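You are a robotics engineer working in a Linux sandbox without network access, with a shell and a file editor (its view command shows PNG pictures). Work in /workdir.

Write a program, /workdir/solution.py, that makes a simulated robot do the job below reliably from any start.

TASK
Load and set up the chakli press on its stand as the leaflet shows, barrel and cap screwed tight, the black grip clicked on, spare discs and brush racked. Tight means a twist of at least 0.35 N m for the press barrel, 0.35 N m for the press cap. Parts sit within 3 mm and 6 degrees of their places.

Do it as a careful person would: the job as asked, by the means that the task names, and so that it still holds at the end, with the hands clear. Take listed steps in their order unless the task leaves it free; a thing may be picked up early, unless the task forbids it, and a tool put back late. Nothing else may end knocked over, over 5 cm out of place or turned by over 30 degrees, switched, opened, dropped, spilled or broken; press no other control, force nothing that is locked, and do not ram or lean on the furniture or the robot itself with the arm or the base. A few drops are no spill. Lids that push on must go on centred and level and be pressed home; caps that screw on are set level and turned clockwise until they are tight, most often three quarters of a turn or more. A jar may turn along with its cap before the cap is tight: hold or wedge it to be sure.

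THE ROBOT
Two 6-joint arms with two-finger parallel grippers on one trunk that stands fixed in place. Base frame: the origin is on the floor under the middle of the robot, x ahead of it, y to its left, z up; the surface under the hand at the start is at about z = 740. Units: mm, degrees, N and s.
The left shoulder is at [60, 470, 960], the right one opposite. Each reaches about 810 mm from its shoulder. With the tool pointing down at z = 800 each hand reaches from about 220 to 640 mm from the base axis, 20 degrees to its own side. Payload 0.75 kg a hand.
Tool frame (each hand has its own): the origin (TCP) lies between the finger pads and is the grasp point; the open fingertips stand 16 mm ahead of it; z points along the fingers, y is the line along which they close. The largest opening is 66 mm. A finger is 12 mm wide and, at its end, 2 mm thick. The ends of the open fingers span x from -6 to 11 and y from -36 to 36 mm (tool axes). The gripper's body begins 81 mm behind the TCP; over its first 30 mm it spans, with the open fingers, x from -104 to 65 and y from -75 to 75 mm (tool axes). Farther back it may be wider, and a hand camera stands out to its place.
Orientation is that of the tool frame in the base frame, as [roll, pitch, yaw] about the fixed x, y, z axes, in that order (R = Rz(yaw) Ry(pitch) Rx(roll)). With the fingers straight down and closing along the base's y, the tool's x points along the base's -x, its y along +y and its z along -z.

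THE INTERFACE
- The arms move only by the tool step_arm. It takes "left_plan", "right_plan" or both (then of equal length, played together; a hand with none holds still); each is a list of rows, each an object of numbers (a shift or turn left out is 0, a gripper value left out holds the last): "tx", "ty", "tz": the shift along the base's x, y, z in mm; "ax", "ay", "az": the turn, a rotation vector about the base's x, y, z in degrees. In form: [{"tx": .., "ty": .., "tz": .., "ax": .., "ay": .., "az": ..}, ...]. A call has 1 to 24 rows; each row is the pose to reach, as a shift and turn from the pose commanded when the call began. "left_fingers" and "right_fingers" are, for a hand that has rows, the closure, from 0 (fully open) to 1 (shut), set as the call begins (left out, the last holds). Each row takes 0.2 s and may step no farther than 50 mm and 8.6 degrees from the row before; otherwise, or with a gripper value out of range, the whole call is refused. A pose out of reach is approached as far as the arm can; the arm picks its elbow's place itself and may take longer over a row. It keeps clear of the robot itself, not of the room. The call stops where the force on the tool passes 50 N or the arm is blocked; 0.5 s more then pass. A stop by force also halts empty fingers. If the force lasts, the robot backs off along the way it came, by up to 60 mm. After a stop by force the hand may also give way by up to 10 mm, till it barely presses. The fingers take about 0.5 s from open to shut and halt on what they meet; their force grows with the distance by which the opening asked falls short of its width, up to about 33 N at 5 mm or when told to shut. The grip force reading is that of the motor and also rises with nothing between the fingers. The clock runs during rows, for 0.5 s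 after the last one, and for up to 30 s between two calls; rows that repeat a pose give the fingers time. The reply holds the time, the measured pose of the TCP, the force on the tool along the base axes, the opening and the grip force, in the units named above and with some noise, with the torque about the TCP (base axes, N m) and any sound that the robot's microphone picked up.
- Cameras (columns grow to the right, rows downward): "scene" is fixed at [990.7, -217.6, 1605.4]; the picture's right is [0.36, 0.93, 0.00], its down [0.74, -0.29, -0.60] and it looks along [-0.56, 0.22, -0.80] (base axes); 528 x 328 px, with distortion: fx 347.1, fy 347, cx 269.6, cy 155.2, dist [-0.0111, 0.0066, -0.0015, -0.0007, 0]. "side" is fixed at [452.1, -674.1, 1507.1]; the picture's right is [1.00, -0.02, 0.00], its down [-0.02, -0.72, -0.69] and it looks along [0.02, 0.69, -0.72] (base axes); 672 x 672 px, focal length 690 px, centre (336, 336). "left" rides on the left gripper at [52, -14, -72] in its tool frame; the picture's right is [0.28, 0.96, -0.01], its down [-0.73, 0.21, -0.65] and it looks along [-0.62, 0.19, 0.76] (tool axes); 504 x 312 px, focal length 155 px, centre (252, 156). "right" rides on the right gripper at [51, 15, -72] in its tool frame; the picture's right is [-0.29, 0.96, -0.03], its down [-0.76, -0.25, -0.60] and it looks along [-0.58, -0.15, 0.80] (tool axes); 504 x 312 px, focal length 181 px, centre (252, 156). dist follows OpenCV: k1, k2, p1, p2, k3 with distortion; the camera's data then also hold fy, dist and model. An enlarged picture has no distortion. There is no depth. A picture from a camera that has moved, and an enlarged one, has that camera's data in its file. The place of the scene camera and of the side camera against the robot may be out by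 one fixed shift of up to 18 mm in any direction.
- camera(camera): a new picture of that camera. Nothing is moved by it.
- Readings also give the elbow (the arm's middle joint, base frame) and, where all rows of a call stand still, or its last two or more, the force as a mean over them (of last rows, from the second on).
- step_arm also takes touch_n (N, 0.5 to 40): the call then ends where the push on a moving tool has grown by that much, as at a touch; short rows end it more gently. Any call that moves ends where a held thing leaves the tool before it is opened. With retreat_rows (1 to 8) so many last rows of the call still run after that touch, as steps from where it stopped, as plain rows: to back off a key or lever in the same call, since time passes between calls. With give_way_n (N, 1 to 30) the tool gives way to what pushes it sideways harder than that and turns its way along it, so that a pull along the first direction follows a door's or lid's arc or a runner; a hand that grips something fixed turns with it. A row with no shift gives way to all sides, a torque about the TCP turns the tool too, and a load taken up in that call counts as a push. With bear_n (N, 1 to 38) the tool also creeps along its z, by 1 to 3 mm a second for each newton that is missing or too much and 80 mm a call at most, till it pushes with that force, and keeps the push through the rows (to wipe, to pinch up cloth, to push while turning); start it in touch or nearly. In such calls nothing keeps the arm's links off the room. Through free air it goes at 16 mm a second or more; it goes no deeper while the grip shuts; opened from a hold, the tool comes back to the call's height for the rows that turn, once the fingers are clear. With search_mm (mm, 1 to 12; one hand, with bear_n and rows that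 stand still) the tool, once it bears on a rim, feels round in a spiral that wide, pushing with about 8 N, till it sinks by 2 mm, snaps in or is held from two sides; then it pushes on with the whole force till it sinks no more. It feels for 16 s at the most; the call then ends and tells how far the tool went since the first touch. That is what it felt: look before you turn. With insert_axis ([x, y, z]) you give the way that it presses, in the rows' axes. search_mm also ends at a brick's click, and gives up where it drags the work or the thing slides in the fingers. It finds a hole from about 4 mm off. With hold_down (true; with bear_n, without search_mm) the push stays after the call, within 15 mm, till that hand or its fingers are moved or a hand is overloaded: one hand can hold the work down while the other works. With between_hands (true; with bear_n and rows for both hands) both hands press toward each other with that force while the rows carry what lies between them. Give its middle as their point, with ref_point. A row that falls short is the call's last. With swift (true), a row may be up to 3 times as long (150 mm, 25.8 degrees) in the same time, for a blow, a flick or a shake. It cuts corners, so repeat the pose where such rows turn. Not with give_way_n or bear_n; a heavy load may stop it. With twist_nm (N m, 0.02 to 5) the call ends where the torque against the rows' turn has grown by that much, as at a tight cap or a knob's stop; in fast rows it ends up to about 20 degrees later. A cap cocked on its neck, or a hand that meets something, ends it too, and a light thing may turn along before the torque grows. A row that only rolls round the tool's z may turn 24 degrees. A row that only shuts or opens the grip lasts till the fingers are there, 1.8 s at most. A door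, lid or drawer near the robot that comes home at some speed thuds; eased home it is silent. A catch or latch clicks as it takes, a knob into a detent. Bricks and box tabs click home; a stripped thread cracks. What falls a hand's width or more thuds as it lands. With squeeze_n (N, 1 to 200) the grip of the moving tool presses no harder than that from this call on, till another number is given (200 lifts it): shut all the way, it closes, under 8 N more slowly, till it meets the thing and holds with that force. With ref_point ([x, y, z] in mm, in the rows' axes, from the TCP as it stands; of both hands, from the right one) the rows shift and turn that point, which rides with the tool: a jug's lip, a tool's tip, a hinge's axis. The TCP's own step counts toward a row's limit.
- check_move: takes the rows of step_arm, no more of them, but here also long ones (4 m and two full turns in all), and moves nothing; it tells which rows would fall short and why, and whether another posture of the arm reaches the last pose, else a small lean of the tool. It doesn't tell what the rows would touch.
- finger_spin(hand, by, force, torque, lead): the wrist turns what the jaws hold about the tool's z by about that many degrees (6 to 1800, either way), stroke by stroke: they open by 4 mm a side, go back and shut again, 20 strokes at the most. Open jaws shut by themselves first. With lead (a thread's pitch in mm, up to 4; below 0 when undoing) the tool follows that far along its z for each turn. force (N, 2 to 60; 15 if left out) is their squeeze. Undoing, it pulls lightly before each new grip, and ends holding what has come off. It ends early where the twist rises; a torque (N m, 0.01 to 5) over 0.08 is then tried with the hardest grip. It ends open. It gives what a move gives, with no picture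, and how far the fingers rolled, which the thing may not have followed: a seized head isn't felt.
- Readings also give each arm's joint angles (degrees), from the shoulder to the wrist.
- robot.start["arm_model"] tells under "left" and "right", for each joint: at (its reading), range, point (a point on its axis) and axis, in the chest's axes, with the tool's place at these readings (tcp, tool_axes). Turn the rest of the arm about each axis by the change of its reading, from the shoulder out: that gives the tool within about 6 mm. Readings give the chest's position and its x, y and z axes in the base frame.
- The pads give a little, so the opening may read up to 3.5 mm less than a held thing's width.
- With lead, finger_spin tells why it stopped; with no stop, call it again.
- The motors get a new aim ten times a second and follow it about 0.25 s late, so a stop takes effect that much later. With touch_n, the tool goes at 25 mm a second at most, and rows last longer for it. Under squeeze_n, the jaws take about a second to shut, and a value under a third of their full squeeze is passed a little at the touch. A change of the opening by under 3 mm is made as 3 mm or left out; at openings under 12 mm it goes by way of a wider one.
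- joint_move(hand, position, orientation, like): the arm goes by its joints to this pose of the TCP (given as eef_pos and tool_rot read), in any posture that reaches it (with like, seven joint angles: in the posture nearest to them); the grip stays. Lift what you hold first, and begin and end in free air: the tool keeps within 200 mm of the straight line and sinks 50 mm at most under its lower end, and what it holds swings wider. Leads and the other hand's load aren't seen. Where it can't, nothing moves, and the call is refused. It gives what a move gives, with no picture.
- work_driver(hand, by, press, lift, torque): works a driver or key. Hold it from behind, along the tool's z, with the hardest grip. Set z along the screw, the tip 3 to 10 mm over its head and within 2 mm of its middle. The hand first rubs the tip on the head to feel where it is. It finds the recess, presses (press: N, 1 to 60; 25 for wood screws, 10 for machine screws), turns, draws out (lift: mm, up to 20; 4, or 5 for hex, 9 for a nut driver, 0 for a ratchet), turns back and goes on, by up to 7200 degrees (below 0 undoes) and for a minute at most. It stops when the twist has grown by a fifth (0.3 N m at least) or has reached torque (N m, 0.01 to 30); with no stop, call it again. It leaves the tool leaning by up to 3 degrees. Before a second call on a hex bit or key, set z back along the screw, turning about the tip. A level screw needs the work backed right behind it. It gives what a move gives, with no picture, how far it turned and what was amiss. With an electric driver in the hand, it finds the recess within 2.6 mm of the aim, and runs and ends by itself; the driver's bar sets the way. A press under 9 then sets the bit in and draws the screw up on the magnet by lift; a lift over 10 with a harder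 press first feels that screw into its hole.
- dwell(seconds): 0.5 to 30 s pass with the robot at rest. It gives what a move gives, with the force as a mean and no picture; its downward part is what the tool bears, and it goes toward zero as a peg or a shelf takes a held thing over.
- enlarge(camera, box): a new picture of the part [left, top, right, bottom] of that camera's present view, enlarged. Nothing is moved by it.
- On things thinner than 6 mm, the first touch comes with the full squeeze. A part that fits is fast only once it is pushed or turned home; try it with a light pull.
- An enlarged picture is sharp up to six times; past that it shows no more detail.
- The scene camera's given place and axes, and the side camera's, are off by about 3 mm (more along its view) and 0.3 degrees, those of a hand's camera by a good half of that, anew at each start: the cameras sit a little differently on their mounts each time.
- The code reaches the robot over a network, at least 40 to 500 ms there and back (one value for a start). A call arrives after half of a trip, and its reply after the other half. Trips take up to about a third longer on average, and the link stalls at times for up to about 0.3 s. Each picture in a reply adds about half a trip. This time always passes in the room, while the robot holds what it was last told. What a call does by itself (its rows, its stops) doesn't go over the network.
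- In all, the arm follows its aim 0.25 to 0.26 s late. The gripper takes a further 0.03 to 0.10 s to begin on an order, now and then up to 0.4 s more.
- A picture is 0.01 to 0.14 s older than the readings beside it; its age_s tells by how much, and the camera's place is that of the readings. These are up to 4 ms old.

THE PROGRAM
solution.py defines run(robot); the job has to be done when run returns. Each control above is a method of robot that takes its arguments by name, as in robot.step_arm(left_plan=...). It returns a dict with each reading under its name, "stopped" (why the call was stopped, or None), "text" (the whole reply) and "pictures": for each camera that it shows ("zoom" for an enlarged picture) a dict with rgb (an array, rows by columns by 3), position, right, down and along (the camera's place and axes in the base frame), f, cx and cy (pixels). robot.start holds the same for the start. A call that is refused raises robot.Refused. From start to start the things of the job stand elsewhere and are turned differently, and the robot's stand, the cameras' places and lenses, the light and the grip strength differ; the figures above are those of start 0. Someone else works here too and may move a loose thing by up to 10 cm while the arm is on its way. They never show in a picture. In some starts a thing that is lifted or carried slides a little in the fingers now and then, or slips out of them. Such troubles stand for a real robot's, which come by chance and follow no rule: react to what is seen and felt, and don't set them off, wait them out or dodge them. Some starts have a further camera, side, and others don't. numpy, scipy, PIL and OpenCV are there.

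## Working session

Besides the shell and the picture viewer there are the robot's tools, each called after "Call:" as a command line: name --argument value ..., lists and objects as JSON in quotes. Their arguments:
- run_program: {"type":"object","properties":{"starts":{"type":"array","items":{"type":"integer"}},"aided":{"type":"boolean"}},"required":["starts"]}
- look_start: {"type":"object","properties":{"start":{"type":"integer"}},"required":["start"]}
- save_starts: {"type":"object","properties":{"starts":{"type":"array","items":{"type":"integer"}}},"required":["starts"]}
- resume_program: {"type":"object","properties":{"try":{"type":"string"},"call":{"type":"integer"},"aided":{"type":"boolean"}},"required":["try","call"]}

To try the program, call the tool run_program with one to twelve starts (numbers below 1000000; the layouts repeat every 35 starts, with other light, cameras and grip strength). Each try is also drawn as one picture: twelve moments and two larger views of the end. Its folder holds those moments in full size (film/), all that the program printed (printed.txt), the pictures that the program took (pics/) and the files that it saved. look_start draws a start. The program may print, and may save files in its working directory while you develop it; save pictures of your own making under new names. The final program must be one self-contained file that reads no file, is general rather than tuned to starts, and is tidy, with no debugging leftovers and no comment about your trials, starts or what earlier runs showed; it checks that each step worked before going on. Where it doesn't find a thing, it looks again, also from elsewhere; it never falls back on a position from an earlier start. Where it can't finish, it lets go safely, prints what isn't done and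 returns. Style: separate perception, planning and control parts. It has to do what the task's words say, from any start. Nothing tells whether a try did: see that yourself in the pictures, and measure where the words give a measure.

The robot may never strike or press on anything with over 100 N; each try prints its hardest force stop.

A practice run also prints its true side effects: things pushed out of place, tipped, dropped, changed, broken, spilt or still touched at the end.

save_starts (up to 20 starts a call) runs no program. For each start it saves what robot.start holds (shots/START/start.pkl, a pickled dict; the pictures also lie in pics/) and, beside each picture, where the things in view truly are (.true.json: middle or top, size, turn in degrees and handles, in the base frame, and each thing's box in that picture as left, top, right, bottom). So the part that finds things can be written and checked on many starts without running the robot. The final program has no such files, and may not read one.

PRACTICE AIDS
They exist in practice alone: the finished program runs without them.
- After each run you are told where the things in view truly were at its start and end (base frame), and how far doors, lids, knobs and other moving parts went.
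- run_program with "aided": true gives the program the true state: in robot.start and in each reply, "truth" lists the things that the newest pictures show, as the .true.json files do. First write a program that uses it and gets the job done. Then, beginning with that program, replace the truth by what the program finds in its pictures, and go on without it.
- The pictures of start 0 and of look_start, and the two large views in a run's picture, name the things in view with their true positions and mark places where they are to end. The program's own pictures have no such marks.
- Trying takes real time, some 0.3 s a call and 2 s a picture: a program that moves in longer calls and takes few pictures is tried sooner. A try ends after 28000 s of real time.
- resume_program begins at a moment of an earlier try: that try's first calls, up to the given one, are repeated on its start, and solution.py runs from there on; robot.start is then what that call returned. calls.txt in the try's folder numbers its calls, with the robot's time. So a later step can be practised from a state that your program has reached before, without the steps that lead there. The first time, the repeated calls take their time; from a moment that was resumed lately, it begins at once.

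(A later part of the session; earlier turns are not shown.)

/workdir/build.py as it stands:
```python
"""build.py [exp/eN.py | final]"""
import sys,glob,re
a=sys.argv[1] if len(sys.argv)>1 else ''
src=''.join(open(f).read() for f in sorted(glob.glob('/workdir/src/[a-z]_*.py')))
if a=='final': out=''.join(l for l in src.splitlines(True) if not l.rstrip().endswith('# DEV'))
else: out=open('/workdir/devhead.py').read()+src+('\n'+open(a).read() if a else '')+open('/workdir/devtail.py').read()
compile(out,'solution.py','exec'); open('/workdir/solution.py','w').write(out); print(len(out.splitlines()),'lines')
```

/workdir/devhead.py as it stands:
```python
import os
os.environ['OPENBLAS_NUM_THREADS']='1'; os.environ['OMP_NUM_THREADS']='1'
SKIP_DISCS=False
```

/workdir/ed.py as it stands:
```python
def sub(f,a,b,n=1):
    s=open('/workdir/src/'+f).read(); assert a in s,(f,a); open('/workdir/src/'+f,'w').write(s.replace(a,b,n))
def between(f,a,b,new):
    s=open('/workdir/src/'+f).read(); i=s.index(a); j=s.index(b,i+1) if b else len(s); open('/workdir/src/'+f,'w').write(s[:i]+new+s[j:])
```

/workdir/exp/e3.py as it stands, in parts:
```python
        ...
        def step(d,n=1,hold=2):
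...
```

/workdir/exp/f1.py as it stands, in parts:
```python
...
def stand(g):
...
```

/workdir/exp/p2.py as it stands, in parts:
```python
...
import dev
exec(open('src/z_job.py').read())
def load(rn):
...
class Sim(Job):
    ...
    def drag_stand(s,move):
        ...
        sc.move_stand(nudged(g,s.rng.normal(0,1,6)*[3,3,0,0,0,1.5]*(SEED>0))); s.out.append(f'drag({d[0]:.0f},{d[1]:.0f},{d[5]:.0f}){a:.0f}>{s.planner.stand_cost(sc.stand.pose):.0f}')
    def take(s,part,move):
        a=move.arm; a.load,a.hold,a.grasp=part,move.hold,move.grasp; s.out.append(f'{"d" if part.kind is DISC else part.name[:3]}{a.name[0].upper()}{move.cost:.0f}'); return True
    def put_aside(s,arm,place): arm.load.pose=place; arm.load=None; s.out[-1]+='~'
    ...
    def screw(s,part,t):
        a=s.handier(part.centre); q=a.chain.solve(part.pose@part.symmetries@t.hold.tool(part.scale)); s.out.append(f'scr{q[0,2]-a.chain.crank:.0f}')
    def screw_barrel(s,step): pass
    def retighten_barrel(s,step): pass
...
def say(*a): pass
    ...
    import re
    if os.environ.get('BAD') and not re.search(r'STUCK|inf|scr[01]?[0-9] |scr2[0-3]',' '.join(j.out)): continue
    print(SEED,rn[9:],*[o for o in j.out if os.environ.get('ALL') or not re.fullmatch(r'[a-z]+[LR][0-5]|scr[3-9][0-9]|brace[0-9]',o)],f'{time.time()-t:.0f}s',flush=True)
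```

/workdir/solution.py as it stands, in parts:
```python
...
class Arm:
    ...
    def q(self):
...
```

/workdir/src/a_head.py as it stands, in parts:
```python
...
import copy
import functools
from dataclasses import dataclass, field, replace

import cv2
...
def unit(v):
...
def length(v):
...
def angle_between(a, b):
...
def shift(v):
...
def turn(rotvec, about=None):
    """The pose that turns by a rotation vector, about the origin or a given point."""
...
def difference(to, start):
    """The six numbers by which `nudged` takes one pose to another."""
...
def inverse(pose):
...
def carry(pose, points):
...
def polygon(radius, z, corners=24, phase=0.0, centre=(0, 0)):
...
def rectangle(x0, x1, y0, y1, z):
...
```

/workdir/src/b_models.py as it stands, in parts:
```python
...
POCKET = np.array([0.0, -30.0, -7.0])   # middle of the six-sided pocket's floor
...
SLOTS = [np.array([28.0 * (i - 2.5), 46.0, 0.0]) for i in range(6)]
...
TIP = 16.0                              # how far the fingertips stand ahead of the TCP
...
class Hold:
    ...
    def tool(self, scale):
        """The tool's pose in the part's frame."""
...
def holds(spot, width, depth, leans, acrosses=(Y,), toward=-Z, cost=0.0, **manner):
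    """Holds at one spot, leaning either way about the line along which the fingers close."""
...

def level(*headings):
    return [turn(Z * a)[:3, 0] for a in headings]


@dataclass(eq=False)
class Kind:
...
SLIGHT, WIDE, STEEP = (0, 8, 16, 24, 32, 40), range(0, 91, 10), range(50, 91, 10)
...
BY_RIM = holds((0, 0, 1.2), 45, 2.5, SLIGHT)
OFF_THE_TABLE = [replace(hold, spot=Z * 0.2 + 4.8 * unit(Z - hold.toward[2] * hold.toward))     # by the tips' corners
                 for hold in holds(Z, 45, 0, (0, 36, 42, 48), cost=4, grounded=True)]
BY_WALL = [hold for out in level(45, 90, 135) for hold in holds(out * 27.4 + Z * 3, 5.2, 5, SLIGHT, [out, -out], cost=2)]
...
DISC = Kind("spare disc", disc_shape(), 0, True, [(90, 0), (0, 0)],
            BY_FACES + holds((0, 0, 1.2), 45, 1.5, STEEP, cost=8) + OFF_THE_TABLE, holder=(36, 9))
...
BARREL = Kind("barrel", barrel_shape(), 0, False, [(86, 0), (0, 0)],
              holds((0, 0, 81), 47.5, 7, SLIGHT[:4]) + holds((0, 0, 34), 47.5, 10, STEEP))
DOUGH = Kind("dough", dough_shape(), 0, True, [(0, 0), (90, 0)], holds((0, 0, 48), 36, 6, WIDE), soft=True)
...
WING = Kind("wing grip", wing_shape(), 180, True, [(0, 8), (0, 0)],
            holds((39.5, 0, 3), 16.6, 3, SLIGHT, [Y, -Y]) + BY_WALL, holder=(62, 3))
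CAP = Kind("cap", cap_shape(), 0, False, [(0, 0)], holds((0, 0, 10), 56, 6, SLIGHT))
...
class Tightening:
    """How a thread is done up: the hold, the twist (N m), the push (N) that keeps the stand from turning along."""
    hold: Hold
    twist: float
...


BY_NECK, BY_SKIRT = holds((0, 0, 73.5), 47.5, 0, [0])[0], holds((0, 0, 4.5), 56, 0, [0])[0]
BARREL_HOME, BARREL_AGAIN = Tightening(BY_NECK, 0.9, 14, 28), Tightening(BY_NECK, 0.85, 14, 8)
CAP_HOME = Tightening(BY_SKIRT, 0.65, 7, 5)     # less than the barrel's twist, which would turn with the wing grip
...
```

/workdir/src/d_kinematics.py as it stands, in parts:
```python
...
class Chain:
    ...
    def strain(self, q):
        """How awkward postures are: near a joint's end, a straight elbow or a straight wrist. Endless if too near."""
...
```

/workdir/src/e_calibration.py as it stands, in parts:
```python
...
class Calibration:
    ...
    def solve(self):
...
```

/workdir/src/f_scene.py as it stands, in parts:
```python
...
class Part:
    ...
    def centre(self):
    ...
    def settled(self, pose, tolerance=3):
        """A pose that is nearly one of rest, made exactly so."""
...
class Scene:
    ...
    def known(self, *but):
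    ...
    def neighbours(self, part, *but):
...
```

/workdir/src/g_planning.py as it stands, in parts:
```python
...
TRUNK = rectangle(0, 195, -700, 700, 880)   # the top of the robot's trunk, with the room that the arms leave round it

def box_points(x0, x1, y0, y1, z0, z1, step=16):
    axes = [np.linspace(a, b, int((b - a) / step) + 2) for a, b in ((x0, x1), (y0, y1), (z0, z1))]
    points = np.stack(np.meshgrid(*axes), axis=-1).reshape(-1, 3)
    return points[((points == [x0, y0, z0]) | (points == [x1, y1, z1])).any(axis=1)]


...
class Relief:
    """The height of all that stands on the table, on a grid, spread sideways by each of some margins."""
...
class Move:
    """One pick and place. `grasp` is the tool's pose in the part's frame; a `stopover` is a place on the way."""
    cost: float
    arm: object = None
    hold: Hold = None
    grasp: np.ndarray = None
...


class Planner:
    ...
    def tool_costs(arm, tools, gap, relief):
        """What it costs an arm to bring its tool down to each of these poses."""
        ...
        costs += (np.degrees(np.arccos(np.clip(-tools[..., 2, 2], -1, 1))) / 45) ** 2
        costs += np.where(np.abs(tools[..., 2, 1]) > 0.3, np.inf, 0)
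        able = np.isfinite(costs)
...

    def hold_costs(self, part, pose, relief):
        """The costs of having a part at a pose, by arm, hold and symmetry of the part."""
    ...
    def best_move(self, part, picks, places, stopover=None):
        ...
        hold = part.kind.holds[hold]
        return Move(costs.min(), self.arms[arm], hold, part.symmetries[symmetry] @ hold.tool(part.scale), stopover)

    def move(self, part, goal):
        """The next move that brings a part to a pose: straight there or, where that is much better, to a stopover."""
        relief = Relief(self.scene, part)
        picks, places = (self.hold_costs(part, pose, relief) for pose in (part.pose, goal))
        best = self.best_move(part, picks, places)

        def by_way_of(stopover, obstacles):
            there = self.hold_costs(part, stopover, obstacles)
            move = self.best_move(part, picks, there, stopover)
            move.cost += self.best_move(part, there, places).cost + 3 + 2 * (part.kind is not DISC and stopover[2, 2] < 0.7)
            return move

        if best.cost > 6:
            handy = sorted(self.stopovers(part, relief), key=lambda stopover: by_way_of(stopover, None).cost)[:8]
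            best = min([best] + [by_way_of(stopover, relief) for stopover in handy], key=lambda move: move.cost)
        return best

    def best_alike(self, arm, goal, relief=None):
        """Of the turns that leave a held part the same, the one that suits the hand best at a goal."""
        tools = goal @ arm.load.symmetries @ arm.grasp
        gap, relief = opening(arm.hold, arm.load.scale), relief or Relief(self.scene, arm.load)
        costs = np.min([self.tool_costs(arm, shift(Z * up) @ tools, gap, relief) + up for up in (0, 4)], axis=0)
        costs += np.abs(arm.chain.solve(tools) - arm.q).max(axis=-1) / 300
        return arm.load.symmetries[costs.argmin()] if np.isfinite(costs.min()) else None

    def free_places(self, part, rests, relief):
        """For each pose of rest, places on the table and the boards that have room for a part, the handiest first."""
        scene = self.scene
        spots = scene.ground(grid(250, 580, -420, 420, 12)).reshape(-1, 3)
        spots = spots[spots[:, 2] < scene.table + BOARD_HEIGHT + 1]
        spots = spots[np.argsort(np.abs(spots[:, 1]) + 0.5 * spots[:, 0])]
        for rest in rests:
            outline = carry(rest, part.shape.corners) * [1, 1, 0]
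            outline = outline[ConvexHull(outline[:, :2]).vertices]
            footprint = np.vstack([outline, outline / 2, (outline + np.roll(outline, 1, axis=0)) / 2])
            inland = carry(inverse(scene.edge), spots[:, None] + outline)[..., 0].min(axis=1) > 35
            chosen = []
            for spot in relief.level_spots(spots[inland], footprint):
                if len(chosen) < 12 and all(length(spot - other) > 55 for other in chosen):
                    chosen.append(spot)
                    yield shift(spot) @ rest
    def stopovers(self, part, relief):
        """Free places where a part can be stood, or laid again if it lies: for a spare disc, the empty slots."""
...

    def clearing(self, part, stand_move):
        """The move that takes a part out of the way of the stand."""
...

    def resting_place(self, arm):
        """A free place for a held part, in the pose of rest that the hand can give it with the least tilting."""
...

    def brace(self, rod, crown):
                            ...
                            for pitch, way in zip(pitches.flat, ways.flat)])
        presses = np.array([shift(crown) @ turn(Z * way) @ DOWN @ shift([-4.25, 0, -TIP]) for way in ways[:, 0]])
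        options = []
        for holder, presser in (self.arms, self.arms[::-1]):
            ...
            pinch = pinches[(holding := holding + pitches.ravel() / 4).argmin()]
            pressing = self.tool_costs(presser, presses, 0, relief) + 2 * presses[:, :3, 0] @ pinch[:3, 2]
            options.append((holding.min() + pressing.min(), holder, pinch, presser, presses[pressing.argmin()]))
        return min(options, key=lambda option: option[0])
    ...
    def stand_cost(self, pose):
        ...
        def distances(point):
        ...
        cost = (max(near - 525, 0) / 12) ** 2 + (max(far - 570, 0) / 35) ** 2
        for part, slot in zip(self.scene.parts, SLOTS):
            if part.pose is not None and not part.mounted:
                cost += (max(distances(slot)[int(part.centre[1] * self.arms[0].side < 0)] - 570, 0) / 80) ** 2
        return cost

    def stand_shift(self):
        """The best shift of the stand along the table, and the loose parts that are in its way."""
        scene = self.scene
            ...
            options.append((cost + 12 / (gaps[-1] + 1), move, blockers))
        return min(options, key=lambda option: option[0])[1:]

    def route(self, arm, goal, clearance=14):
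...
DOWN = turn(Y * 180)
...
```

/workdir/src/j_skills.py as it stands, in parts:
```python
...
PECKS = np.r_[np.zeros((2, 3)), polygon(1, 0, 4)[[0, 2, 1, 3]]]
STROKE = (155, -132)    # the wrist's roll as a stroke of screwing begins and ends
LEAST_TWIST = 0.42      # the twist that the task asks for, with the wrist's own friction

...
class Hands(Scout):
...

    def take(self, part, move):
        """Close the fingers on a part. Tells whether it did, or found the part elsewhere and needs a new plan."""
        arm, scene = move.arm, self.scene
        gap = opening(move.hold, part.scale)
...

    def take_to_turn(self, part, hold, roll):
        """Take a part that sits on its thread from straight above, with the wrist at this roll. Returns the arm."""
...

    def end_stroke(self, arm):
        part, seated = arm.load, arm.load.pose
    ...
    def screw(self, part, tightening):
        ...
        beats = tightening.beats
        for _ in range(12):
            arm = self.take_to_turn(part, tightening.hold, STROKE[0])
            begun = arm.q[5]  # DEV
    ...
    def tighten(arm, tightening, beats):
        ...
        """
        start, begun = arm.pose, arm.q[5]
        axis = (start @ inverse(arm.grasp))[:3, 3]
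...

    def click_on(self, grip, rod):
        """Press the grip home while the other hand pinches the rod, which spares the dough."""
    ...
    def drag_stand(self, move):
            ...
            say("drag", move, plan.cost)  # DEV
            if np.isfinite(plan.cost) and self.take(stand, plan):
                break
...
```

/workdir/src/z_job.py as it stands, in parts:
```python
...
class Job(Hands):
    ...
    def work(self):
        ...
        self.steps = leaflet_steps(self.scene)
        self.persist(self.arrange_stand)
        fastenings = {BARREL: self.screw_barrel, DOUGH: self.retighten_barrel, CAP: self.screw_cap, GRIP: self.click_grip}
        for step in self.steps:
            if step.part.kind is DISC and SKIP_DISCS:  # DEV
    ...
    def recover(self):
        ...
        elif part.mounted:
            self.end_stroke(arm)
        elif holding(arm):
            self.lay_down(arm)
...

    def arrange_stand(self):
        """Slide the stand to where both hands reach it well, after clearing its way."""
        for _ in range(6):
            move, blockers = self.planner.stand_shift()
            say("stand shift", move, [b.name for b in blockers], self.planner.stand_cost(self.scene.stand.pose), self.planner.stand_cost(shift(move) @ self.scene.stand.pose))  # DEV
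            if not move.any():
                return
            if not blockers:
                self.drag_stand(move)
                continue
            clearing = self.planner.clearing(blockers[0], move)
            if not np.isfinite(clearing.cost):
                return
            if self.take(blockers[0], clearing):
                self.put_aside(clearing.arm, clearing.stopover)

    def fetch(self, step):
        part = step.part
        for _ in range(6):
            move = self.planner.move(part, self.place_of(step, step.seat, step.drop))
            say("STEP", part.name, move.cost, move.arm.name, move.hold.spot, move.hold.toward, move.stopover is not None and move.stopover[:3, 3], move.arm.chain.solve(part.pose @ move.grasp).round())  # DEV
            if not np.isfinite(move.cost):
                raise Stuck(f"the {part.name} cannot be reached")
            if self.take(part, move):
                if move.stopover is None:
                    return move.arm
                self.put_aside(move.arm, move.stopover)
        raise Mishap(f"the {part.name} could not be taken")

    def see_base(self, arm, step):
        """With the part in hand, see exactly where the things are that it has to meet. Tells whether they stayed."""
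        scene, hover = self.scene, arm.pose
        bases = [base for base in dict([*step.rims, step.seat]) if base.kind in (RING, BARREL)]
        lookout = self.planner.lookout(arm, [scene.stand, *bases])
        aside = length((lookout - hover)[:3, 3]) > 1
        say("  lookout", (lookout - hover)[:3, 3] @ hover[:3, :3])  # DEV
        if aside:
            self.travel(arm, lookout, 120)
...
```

```bash
cd /workdir && cat > e.py <<'E'
from ed import *
# ---- models
between('b_models.py','def level(','@dataclass(eq=False)','''def low_holds(spot, width, leans, acrosses=(Y,)):
    """Holds for a thin part that lies flat, with the lowest corners of the fingertips at a spot of its underside."""
    return [replace(hold, spot=hold.spot + Z * 0.2 + 4.8 * unit(Z - hold.toward[2] * hold.toward))
            for hold in holds(spot, width, 0, leans, acrosses, cost=4, grounded=True)]


def level(*headings):
    return [turn(Z * a)[:3, 0] for a in headings]


''')
between('b_models.py','OFF_THE_TABLE = ','BY_WALL','''OFF_THE_TABLE = low_holds((0, 0, 0), 45, (0, 36, 42, 48))
''')
sub('b_models.py','''holds((0, 0, 34), 47.5, 10, STEEP))''','''holds((0, 0, 34), 47.5, 10, range(50, 131, 10)))''')
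sub('b_models.py','''[Y, -Y]) + BY_WALL, holder''','''[Y, -Y]) + BY_WALL + low_holds((39.5, 0, 0.7), 16.6, SLIGHT, [Y, -Y]),
            holder''')
sub('b_models.py','''the hold, the twist (N m), the push (N) that keeps the stand from turning along."""
    hold: Hold''','''the holds, the twist (N m), the push (N) that keeps the stand from turning along."""
    holds: list''')
between('b_models.py','BY_NECK, BY_SKIRT','BARREL_HOME,','''BY_NECK, BY_SKIRT = holds((-2, 0, 73.5), 47.5, 0, (0, 10, 20)), holds((-2, 0, 4.5), 56, 0, (0, 10, 20))
''')
# ---- planning
sub('g_planning.py','''is a place on the way."""
    cost: float
''','''is a place on the way."""
    cost: float
    part: Part = None
''')
sub('g_planning.py','Move(costs.min(), self.arms[arm], hold, part.symmetries[symmetry] @ hold.tool(part.scale), stopover)','Move(costs.min(), part, self.arms[arm], hold, part.symmetries[symmetry] @ hold.tool(part.scale), stopover)')
sub('g_planning.py','> 0.3, np.inf','> 0.52, np.inf')
between('g_planning.py','    def move(self, part','    def best_alike','''    def move(self, part, goal):
        """The next move that brings a part to a pose: straight there, to a stopover, or that of a part in its way."""
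        relief = Relief(self.scene, part)
        picks, places = (self.hold_costs(part, pose, relief) for pose in (part.pose, goal))
        if not np.isfinite(picks.min()):
            return self.unblocking(part)

        def by_way_of(stopover, obstacles):
            move = self.best_move(part, picks, self.hold_costs(part, shift(Z * 3) @ stopover, obstacles), stopover)
            if np.isfinite(move.cost):
                may_roll = part.kind is not DISC and stopover[2, 2] < 0.7
                move.cost += self.best_move(part, self.hold_costs(part, stopover, obstacles), places).cost + 3 + 2 * may_roll
            return move

        best = self.best_move(part, picks, places)
        if best.cost > 6:
            for hope in sorted((by_way_of(stopover, None) for stopover in self.stopovers(part, relief)), key=COST):
                if hope.cost < best.cost - 1:
                    best = min(best, by_way_of(hope.stopover, relief), key=COST)
        return best

    def unblocking(self, part):
        """The move that takes away a loose part which keeps the hands from another."""
        loose = [other for other in self.scene.neighbours(part, self.scene.stand) if not other.mounted]
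        loose.sort(key=lambda other: length(other.centre - part.centre))
        for count, other in enumerate(loose, 1):
            if np.isfinite(self.hold_costs(part, part.pose, Relief(self.scene, part, *loose[:count])).min()):
                return self.clearing(other, [polygon(130, self.scene.table + 2, centre=part.centre), *other.solids()])
        return Move(np.inf)

    def clearing(self, part, taken):
        """The move that takes a part to a free place, where some more solids count as taken."""
        picks = self.hold_costs(part, part.pose, Relief(self.scene, part))
        later = Relief(self.scene, part, more=taken)
        return min([Move(np.inf)] + [self.best_move(part, picks, self.hold_costs(part, stopover, later), stopover)
                                     for stopover in self.stopovers(part, later)], key=COST)

    def stroke(self, part, holds):
        """The move that takes a part on its thread so as to turn it far, and by how many degrees it can."""
        options = []
        for arm in self.arms:
            for hold in holds:
                grasps = part.symmetries[::-1] @ hold.tool(part.scale)
                postures = arm.chain.solve(part.pose @ grasps)
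                able = np.isfinite(arm.chain.strain(postures)) & (ROLLS[0] < postures[:, 5]) & (postures[:, 5] < ROLLS[1])
                angles = [10 * (np.roll(able, -i).argmin() - 1) for i in range(len(able))]
                cost = length(part.centre - arm.chain.shoulder) - max(angles) if max(angles) > 30 else np.inf
                options.append((Move(cost, part, arm, hold, grasps[np.argmax(angles)]), max(angles)))
        return min(options, key=lambda option: option[0].cost)

''')
between('g_planning.py','    def clearing(self, part, stand_move)','    def resting_place','')
sub('g_planning.py','''

def box_points''','''ROLLS = (-133, 163)                         # the wrist's roll as a stroke of screwing ends and begins
COST = operator.attrgetter("cost")


def box_points''')
sub('a_head.py','import functools\n','import functools\nimport operator\n')
sub('g_planning.py','''        presses = np.array([shift(crown) @ turn(Z * way) @ DOWN @ shift([-4.25, 0, -TIP]) for way in ways[:, 0]])
''','''        presses = np.array([shift(crown) @ turn(Z * way) @ turn(X * lean) @ DOWN @ shift([-4.25, 0, -TIP])
                            for way in ways[:, 0] for lean in range(-30, 31, 6)])
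''')
sub('g_planning.py','''            pressing = self.tool_costs(presser, presses, 0, relief) + 2 * presses[:, :3, 0] @ pinch[:3, 2]
''','''            pressing = self.tool_costs(presser, presses, 0, relief) + 8 * np.abs(presses[:, 2, 1])
            pressing += (2 * presses[:, :2, 0] + 6 * presses[:, :2, 2]) @ pinch[:2, 2]
''')
between('g_planning.py','        for part, slot in zip(self.scene.parts, SLOTS):','    def stand_shift','''        for part, slot in zip(self.scene.parts, SLOTS):
            cost += (max(distances(slot)[int(part.centre[1] * self.arms[0].side < 0)] - 570, 0) / 80) ** 2
            cost += (max(TRUNK[:, 0].max() + 95 - carry(pose, slot * self.scene.scale)[0], 0) / 6) ** 2
        return cost

''')
sub('g_planning.py','''and the loose parts that are in its way."""''','''and the loose parts that have to make way for it."""''')
sub('g_planning.py','''        return min(options, key=lambda option: option[0])[1:]
''','''        _, move, blockers = min(options, key=lambda option: option[0])
        later = Relief(scene, *scene.known(), more=self.room_for_press(move))
        return move, blockers + [part for part in loose
                                 if self.hold_costs(part, part.pose, later).min() > 9 > self.hold_costs(part, part.pose, relief).min()]

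    def room_for_press(self, move):
        """What the stand sweeps in a shift, and what stands on it there in the end."""
        stand, (x, y, _) = self.scene.stand, POCKET
        solids = [rectangle(-72, 72, 22, 70, 32), polygon(31, 160, 12, centre=POCKET),
                  rectangle(x - 62, x + 62, y - 9, y + 9, 78)]
        top = stand.solids()[0]
        return [np.r_[top, top + move], *(carry(stand.pose, solid * stand.scale) + move for solid in solids)]
''')
# ---- skills
sub('j_skills.py','''STROKE = (155, -132)    # the wrist's roll as a stroke of screwing begins and ends
''','')
sub('j_skills.py','def take(self, part, move):','def take(self, move):')
sub('j_skills.py','arm, scene = move.arm, self.scene','part, arm, scene = move.part, move.arm, self.scene')
sub('j_skills.py','self.take(stand, plan)','self.take(plan)')
between('j_skills.py','    def take_to_turn','    def end_stroke','')
between('j_skills.py','''        for _ in range(12):
            arm = self.take_to_turn''','''            self.end_stroke(arm)
            if beats''','''        for _ in range(20):
            part.pose = part.settled(part.pose)
            move, angle = self.planner.stroke(part, tightening.holds)
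            if not np.isfinite(move.cost):
                raise Stuck(f"the {part.name} cannot be reached to turn it")
            if not self.take(move):
                raise Mishap(f"the {part.name} is not where it was")
            arm = move.arm
            begun = arm.q[5]  # DEV
            if self.spin(arm, angle):
                beats = self.tighten(arm, tightening, beats)
            say("  stroke", part.name, arm.name, angle, begun - arm.q[5], beats)  # DEV
''')
between('j_skills.py','        start, begun = arm.pose, arm.q[5]','    def click_on','''        start, turned = arm.pose, 0
        axis = (start @ inverse(arm.grasp))[:3, 3]
        asked = wanted = tightening.twist
        for _ in range(3 * tightening.beats + 10):
            arm.exert(shift(Z * (arm.pose - start)[2, 3]) @ turn(-Z * turned, axis) @ start, tightening.push, asked)
            turned = difference(start, arm.pose)[5]
            beats -= np.interp(arm.torque[2], [LEAST_TWIST, 0.82 * wanted], [0, 1])
            asked = min(asked + np.clip(0.5 * (wanted - arm.torque[2]), -0.3, 0.07), 1.3 * wanted)
            say("   twist", turned, arm.torque[2], arm.force[2], (arm.pose - start)[2, 3])  # DEV
            if beats <= 0 or turned > 32:
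                break
        return beats

''')
# ---- job
between('z_job.py','    def arrange_stand','    def see_base','''    def arrange_stand(self):
        """Slide the stand to where both hands reach it well, after clearing its way."""
        for _ in range(6):
            way, blockers = self.planner.stand_shift()
            say("stand shift", way, [b.name for b in blockers], self.planner.stand_cost(self.scene.stand.pose), self.planner.stand_cost(shift(way) @ self.scene.stand.pose))  # DEV
            moves = [self.planner.clearing(part, self.planner.room_for_press(way)) for part in blockers]
            move = min([Move(np.inf), *moves], key=COST)
            if np.isfinite(move.cost):
                if self.take(move):
                    self.put_aside(move.arm, move.stopover)
            elif way.any() and not blockers:
                self.drag_stand(way)
            else:
                return

    def order_discs(self):
        """Fill the slots toward the hand that takes the discs, so that the last one can serve to pass them on."""
        discs = self.steps[:len(SLOTS)]
        shoulder = self.handier(discs[0].part.centre).chain.shoulder
        first, last = (length(self.place_of(step, step.seat)[:3, 3] - shoulder) for step in (discs[0], discs[-1]))
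        if first < last:
            self.steps[:len(SLOTS)] = discs[::-1]

    def fetch(self, step):
        part = step.part
        for _ in range(8):
            move = self.planner.move(part, self.place_of(step, step.seat, step.drop))
            if not np.isfinite(move.cost):
                raise Stuck(f"the {part.name} cannot be reached")
            say("STEP", move.part.name, move.cost, move.arm.name, move.hold.spot, move.hold.toward, move.stopover is not None and move.stopover[:3, 3], move.arm.chain.solve(move.part.pose @ move.grasp).round())  # DEV
            if self.take(move):
                if move.stopover is None:
                    return move.arm
                self.put_aside(move.arm, move.stopover)
        raise Mishap(f"the {part.name} could not be taken")

''')
sub('z_job.py','''        self.persist(self.arrange_stand)
''','''        self.persist(self.arrange_stand)
        self.order_discs()
''')
s=open('/workdir/exp/p2.py').read()
s=s.replace("def take(s,part,move):\n        a=move.arm;","def take(s,move):\n        part=move.part; a=move.arm;")
i=s.index("        a=s.handier(part.centre); q="); j=s.index("    def screw_barrel")
s=s[:i]+"        m,a=s.planner.stroke(part,t.holds); s.out.append(f'scr{a if np.isfinite(m.cost) else m.cost}')\n"+s[j:]
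s=s.replace("|scr[01]?[0-9] |scr2[0-3]","").replace("scr[3-9][0-9]|","scr2[789]0|")
open('/workdir/exp/p2.py','w').write(s)
E
python e.py && python - <<'E'
from dev import *
h=BY_NECK[2]; old=holds((0,0,73.5),47.5,0,[0])[0]
print(h.tool(1)[:3,3], (old.tool(1)@shift(X*2))[:3,3], [h.toward for h in BY_NECK])
E
cat > ph <<'E'
#!/bin/bash
cd /workdir; split -n l/2 ${1:-exp/hard} /tmp/hard_; (python exp/p2.py $(cat /tmp/hard_aa) > /tmp/h1 2>&1 & python exp/p2.py $(cat /tmp/hard_ab) > /tmp/h2 2>&1; wait); cat /tmp/h1 /tmp/h2
E
chmod +x ph; ./ph
```

```text
[ 2.   0.  89.5] [ 2.   0.  89.5] [array([ 0.34,  0.  , -0.94]), array([ 0.17,  0.  , -0.98]), array([ 0.,  0., -1.]), array([-0.17,  0.  , -0.98]), array([-0.34,  0.  , -0.94])]
1 2 blaL1~ drag(-140,-40,0)140>4 barL7 bruR4~ 6s
1 0 drag(-30,-30,0)24>13 dR5~ scr300 3s
2 13 drag(-110,-10,0)81>7 barL2~ scr300 5s
2 15 drag(-130,20,0)31>5 winL12~ winR8 scr310 11s
2 19 drag(-100,0,0)54>4 STUCK wing grip [341 256] pick[0 99][0 99] to [399 -66] y11 [1 0][99 0] stops33 6s
2 5 drag(-60,-80,0)80>13 barL11~ brace10 5s
2 6 drag(-70,-70,0)92>12 3s
3 19 drag(-80,-10,0)45>11 dR6~ 3s
3 20 drag(-150,0,0)143>16 drag(-10,10,0)16>7 dR4~ bruR6~ 4s
4 1 drag(-90,-20,0)91>12 rinL7 barL14~ scr300 4s
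4 13 drag(-100,-80,0)154>8 dR13 barL6 winL12~ winR9 11s
4 14 blaR0~ drag(-160,10,0)153>9 rinL13~ barL13~ scr300 6s
4 3 drag(0,-10,0)22>17 pluL0~ barL7 5s
5 12 drag(-50,10,0)69>29 STUCK spare disc [641 -195] pick[99 4][99 6] to [504 113] y-9 [0 99][0 99] stops6 1s
5 1 drag(-90,40,0)113>12 brace10 3s
5 15 drag(-140,0,0)112>9 dR14~ 3s
5 17 drag(-100,10,0)94>15 barL6 bruR4~ 5s
5 2 blaR0~ drag(-100,-20,0)54>1 4s
5 8 drag(-50,-20,0)91>30 dR11 dR11 scr160 brace10 bruR4~ 3s
5 18 drag(-50,-10,0)82>27 scr170 brace10 3s
5 3 rinL12~ 2s
5 5 drag(-60,-30,0)54>20 dR6~ 3s
6 15 drag(-140,10,0)57>5 winL13~ winR8 scr310 10s
6 17 drag(-100,10,0)80>14 rinL9~ barL15~ bruR5~ 6s
6 3 pluL0~ barL6 capL6 scr310 4s
6 5 drag(-60,-50,0)39>13 dR6~ scr300 3s
7 1 drag(-90,50,0)39>8 rinL9~ barL14~ scr300 4s
7 15 drag(-140,10,0)74>7 winL12~ winR8 scr310 9s
7 17 drag(-100,20,0)138>23 barL6 brace10 bruR5~ 5s
7 8 drag(-50,-20,0)59>14 bruR5~ 3s
7 19 drag(-100,10,0)63>13 rinL13~ rinR7 STUCK wing grip [401 206] pick[0 99][0 99] to [435 -114] y4 [2 0][99 0] stops29 6s
7 3 staR6 barL6 brace11 bruR3~ 4s
8 33 drag(-30,-10,0)20>8 rinL10 barL15~ scr300 4s
8 22 drag(-20,-50,0)77>25 barL13~ brace10 4s
8 3 drag(-10,40,0)70>32 rinL7 scr170 brace11 bruR4~ 3s
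```

```bash
cd /workdir && cat > e.py <<'E'
from ed import *
sub('g_planning.py','''                cost = length(part.centre - arm.chain.shoulder) - max(angles) if max(angles) > 30 else np.inf
                options.append((Move(cost, part, arm, hold, grasps[np.argmax(angles)]), max(angles)))
''','''                cost = length(part.centre - arm.chain.shoulder) + 5 * angle_between(hold.toward, -Z) - max(angles)
                if max(angles) > 30:
                    options.append((Move(cost, part, arm, hold, grasps[np.argmax(angles)]), max(angles)))
''')
sub('g_planning.py','''by how many degrees it can."""
        options = []''','''by how many degrees it can."""
        options = [(Move(np.inf), 0)]''')
E
python e.py; sed 's/.*start/0:/' exp/layouts > /tmp/base; ./ph /tmp/base; python build.py && python lint.py
```

```text
0 12 drag(-40,-10,0)6>1 3s
0 33 drag(-20,-50,0)11>2 3s
0 1 drag(-80,-30,0)50>2 barL7 5s
0 10 drag(-140,-60,0)26>1 dR4~ dR5~ 3s
0 13 drag(-70,50,0)12>1 3s
0 15 drag(-140,30,0)79>11 capL4~ drag(0,30,0)11>7 winL7 7s
0 17 drag(-100,0,0)56>5 bruR3~ 3s
0 2 blaR0~ drag(-140,-30,0)94>1 4s
0 22 2s
0 25 blaR0~ drag(-170,40,0)70>3 4s
0 32 drag(-90,-30,0)39>1 barL6 5s
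0 8 drag(-50,-20,0)60>14 dR11 bruR4~ 3s
0 9 drag(-130,-40,0)87>1 3s
0 0 drag(-30,0,0)17>8 dR12 rinL6 barL7 5s
0 11 drag(-110,20,0)10>0 3s
0 14 blaL0~ drag(-160,-10,0)90>1 4s
0 18 drag(-50,10,0)41>12 barL8 bruR4~ 5s
0 19 drag(-90,10,0)29>2 3s
0 20 drag(-150,10,0)77>1 dR4~ 3s
0 21 drag(-130,-60,0)50>5 dR3~ dR5~ dR5~ 3s
0 3 drag(0,40,0)21>6 bruR6 3s
0 4 drag(-160,-20,0)122>1 barL6 bruR6 3s
0 5 drag(-60,-50,0)37>11 barL6 5s
0 6 drag(-70,20,0)41>2 3s
0 7 drag(-70,40,0)10>1 barL6 3s
2552 lines
```

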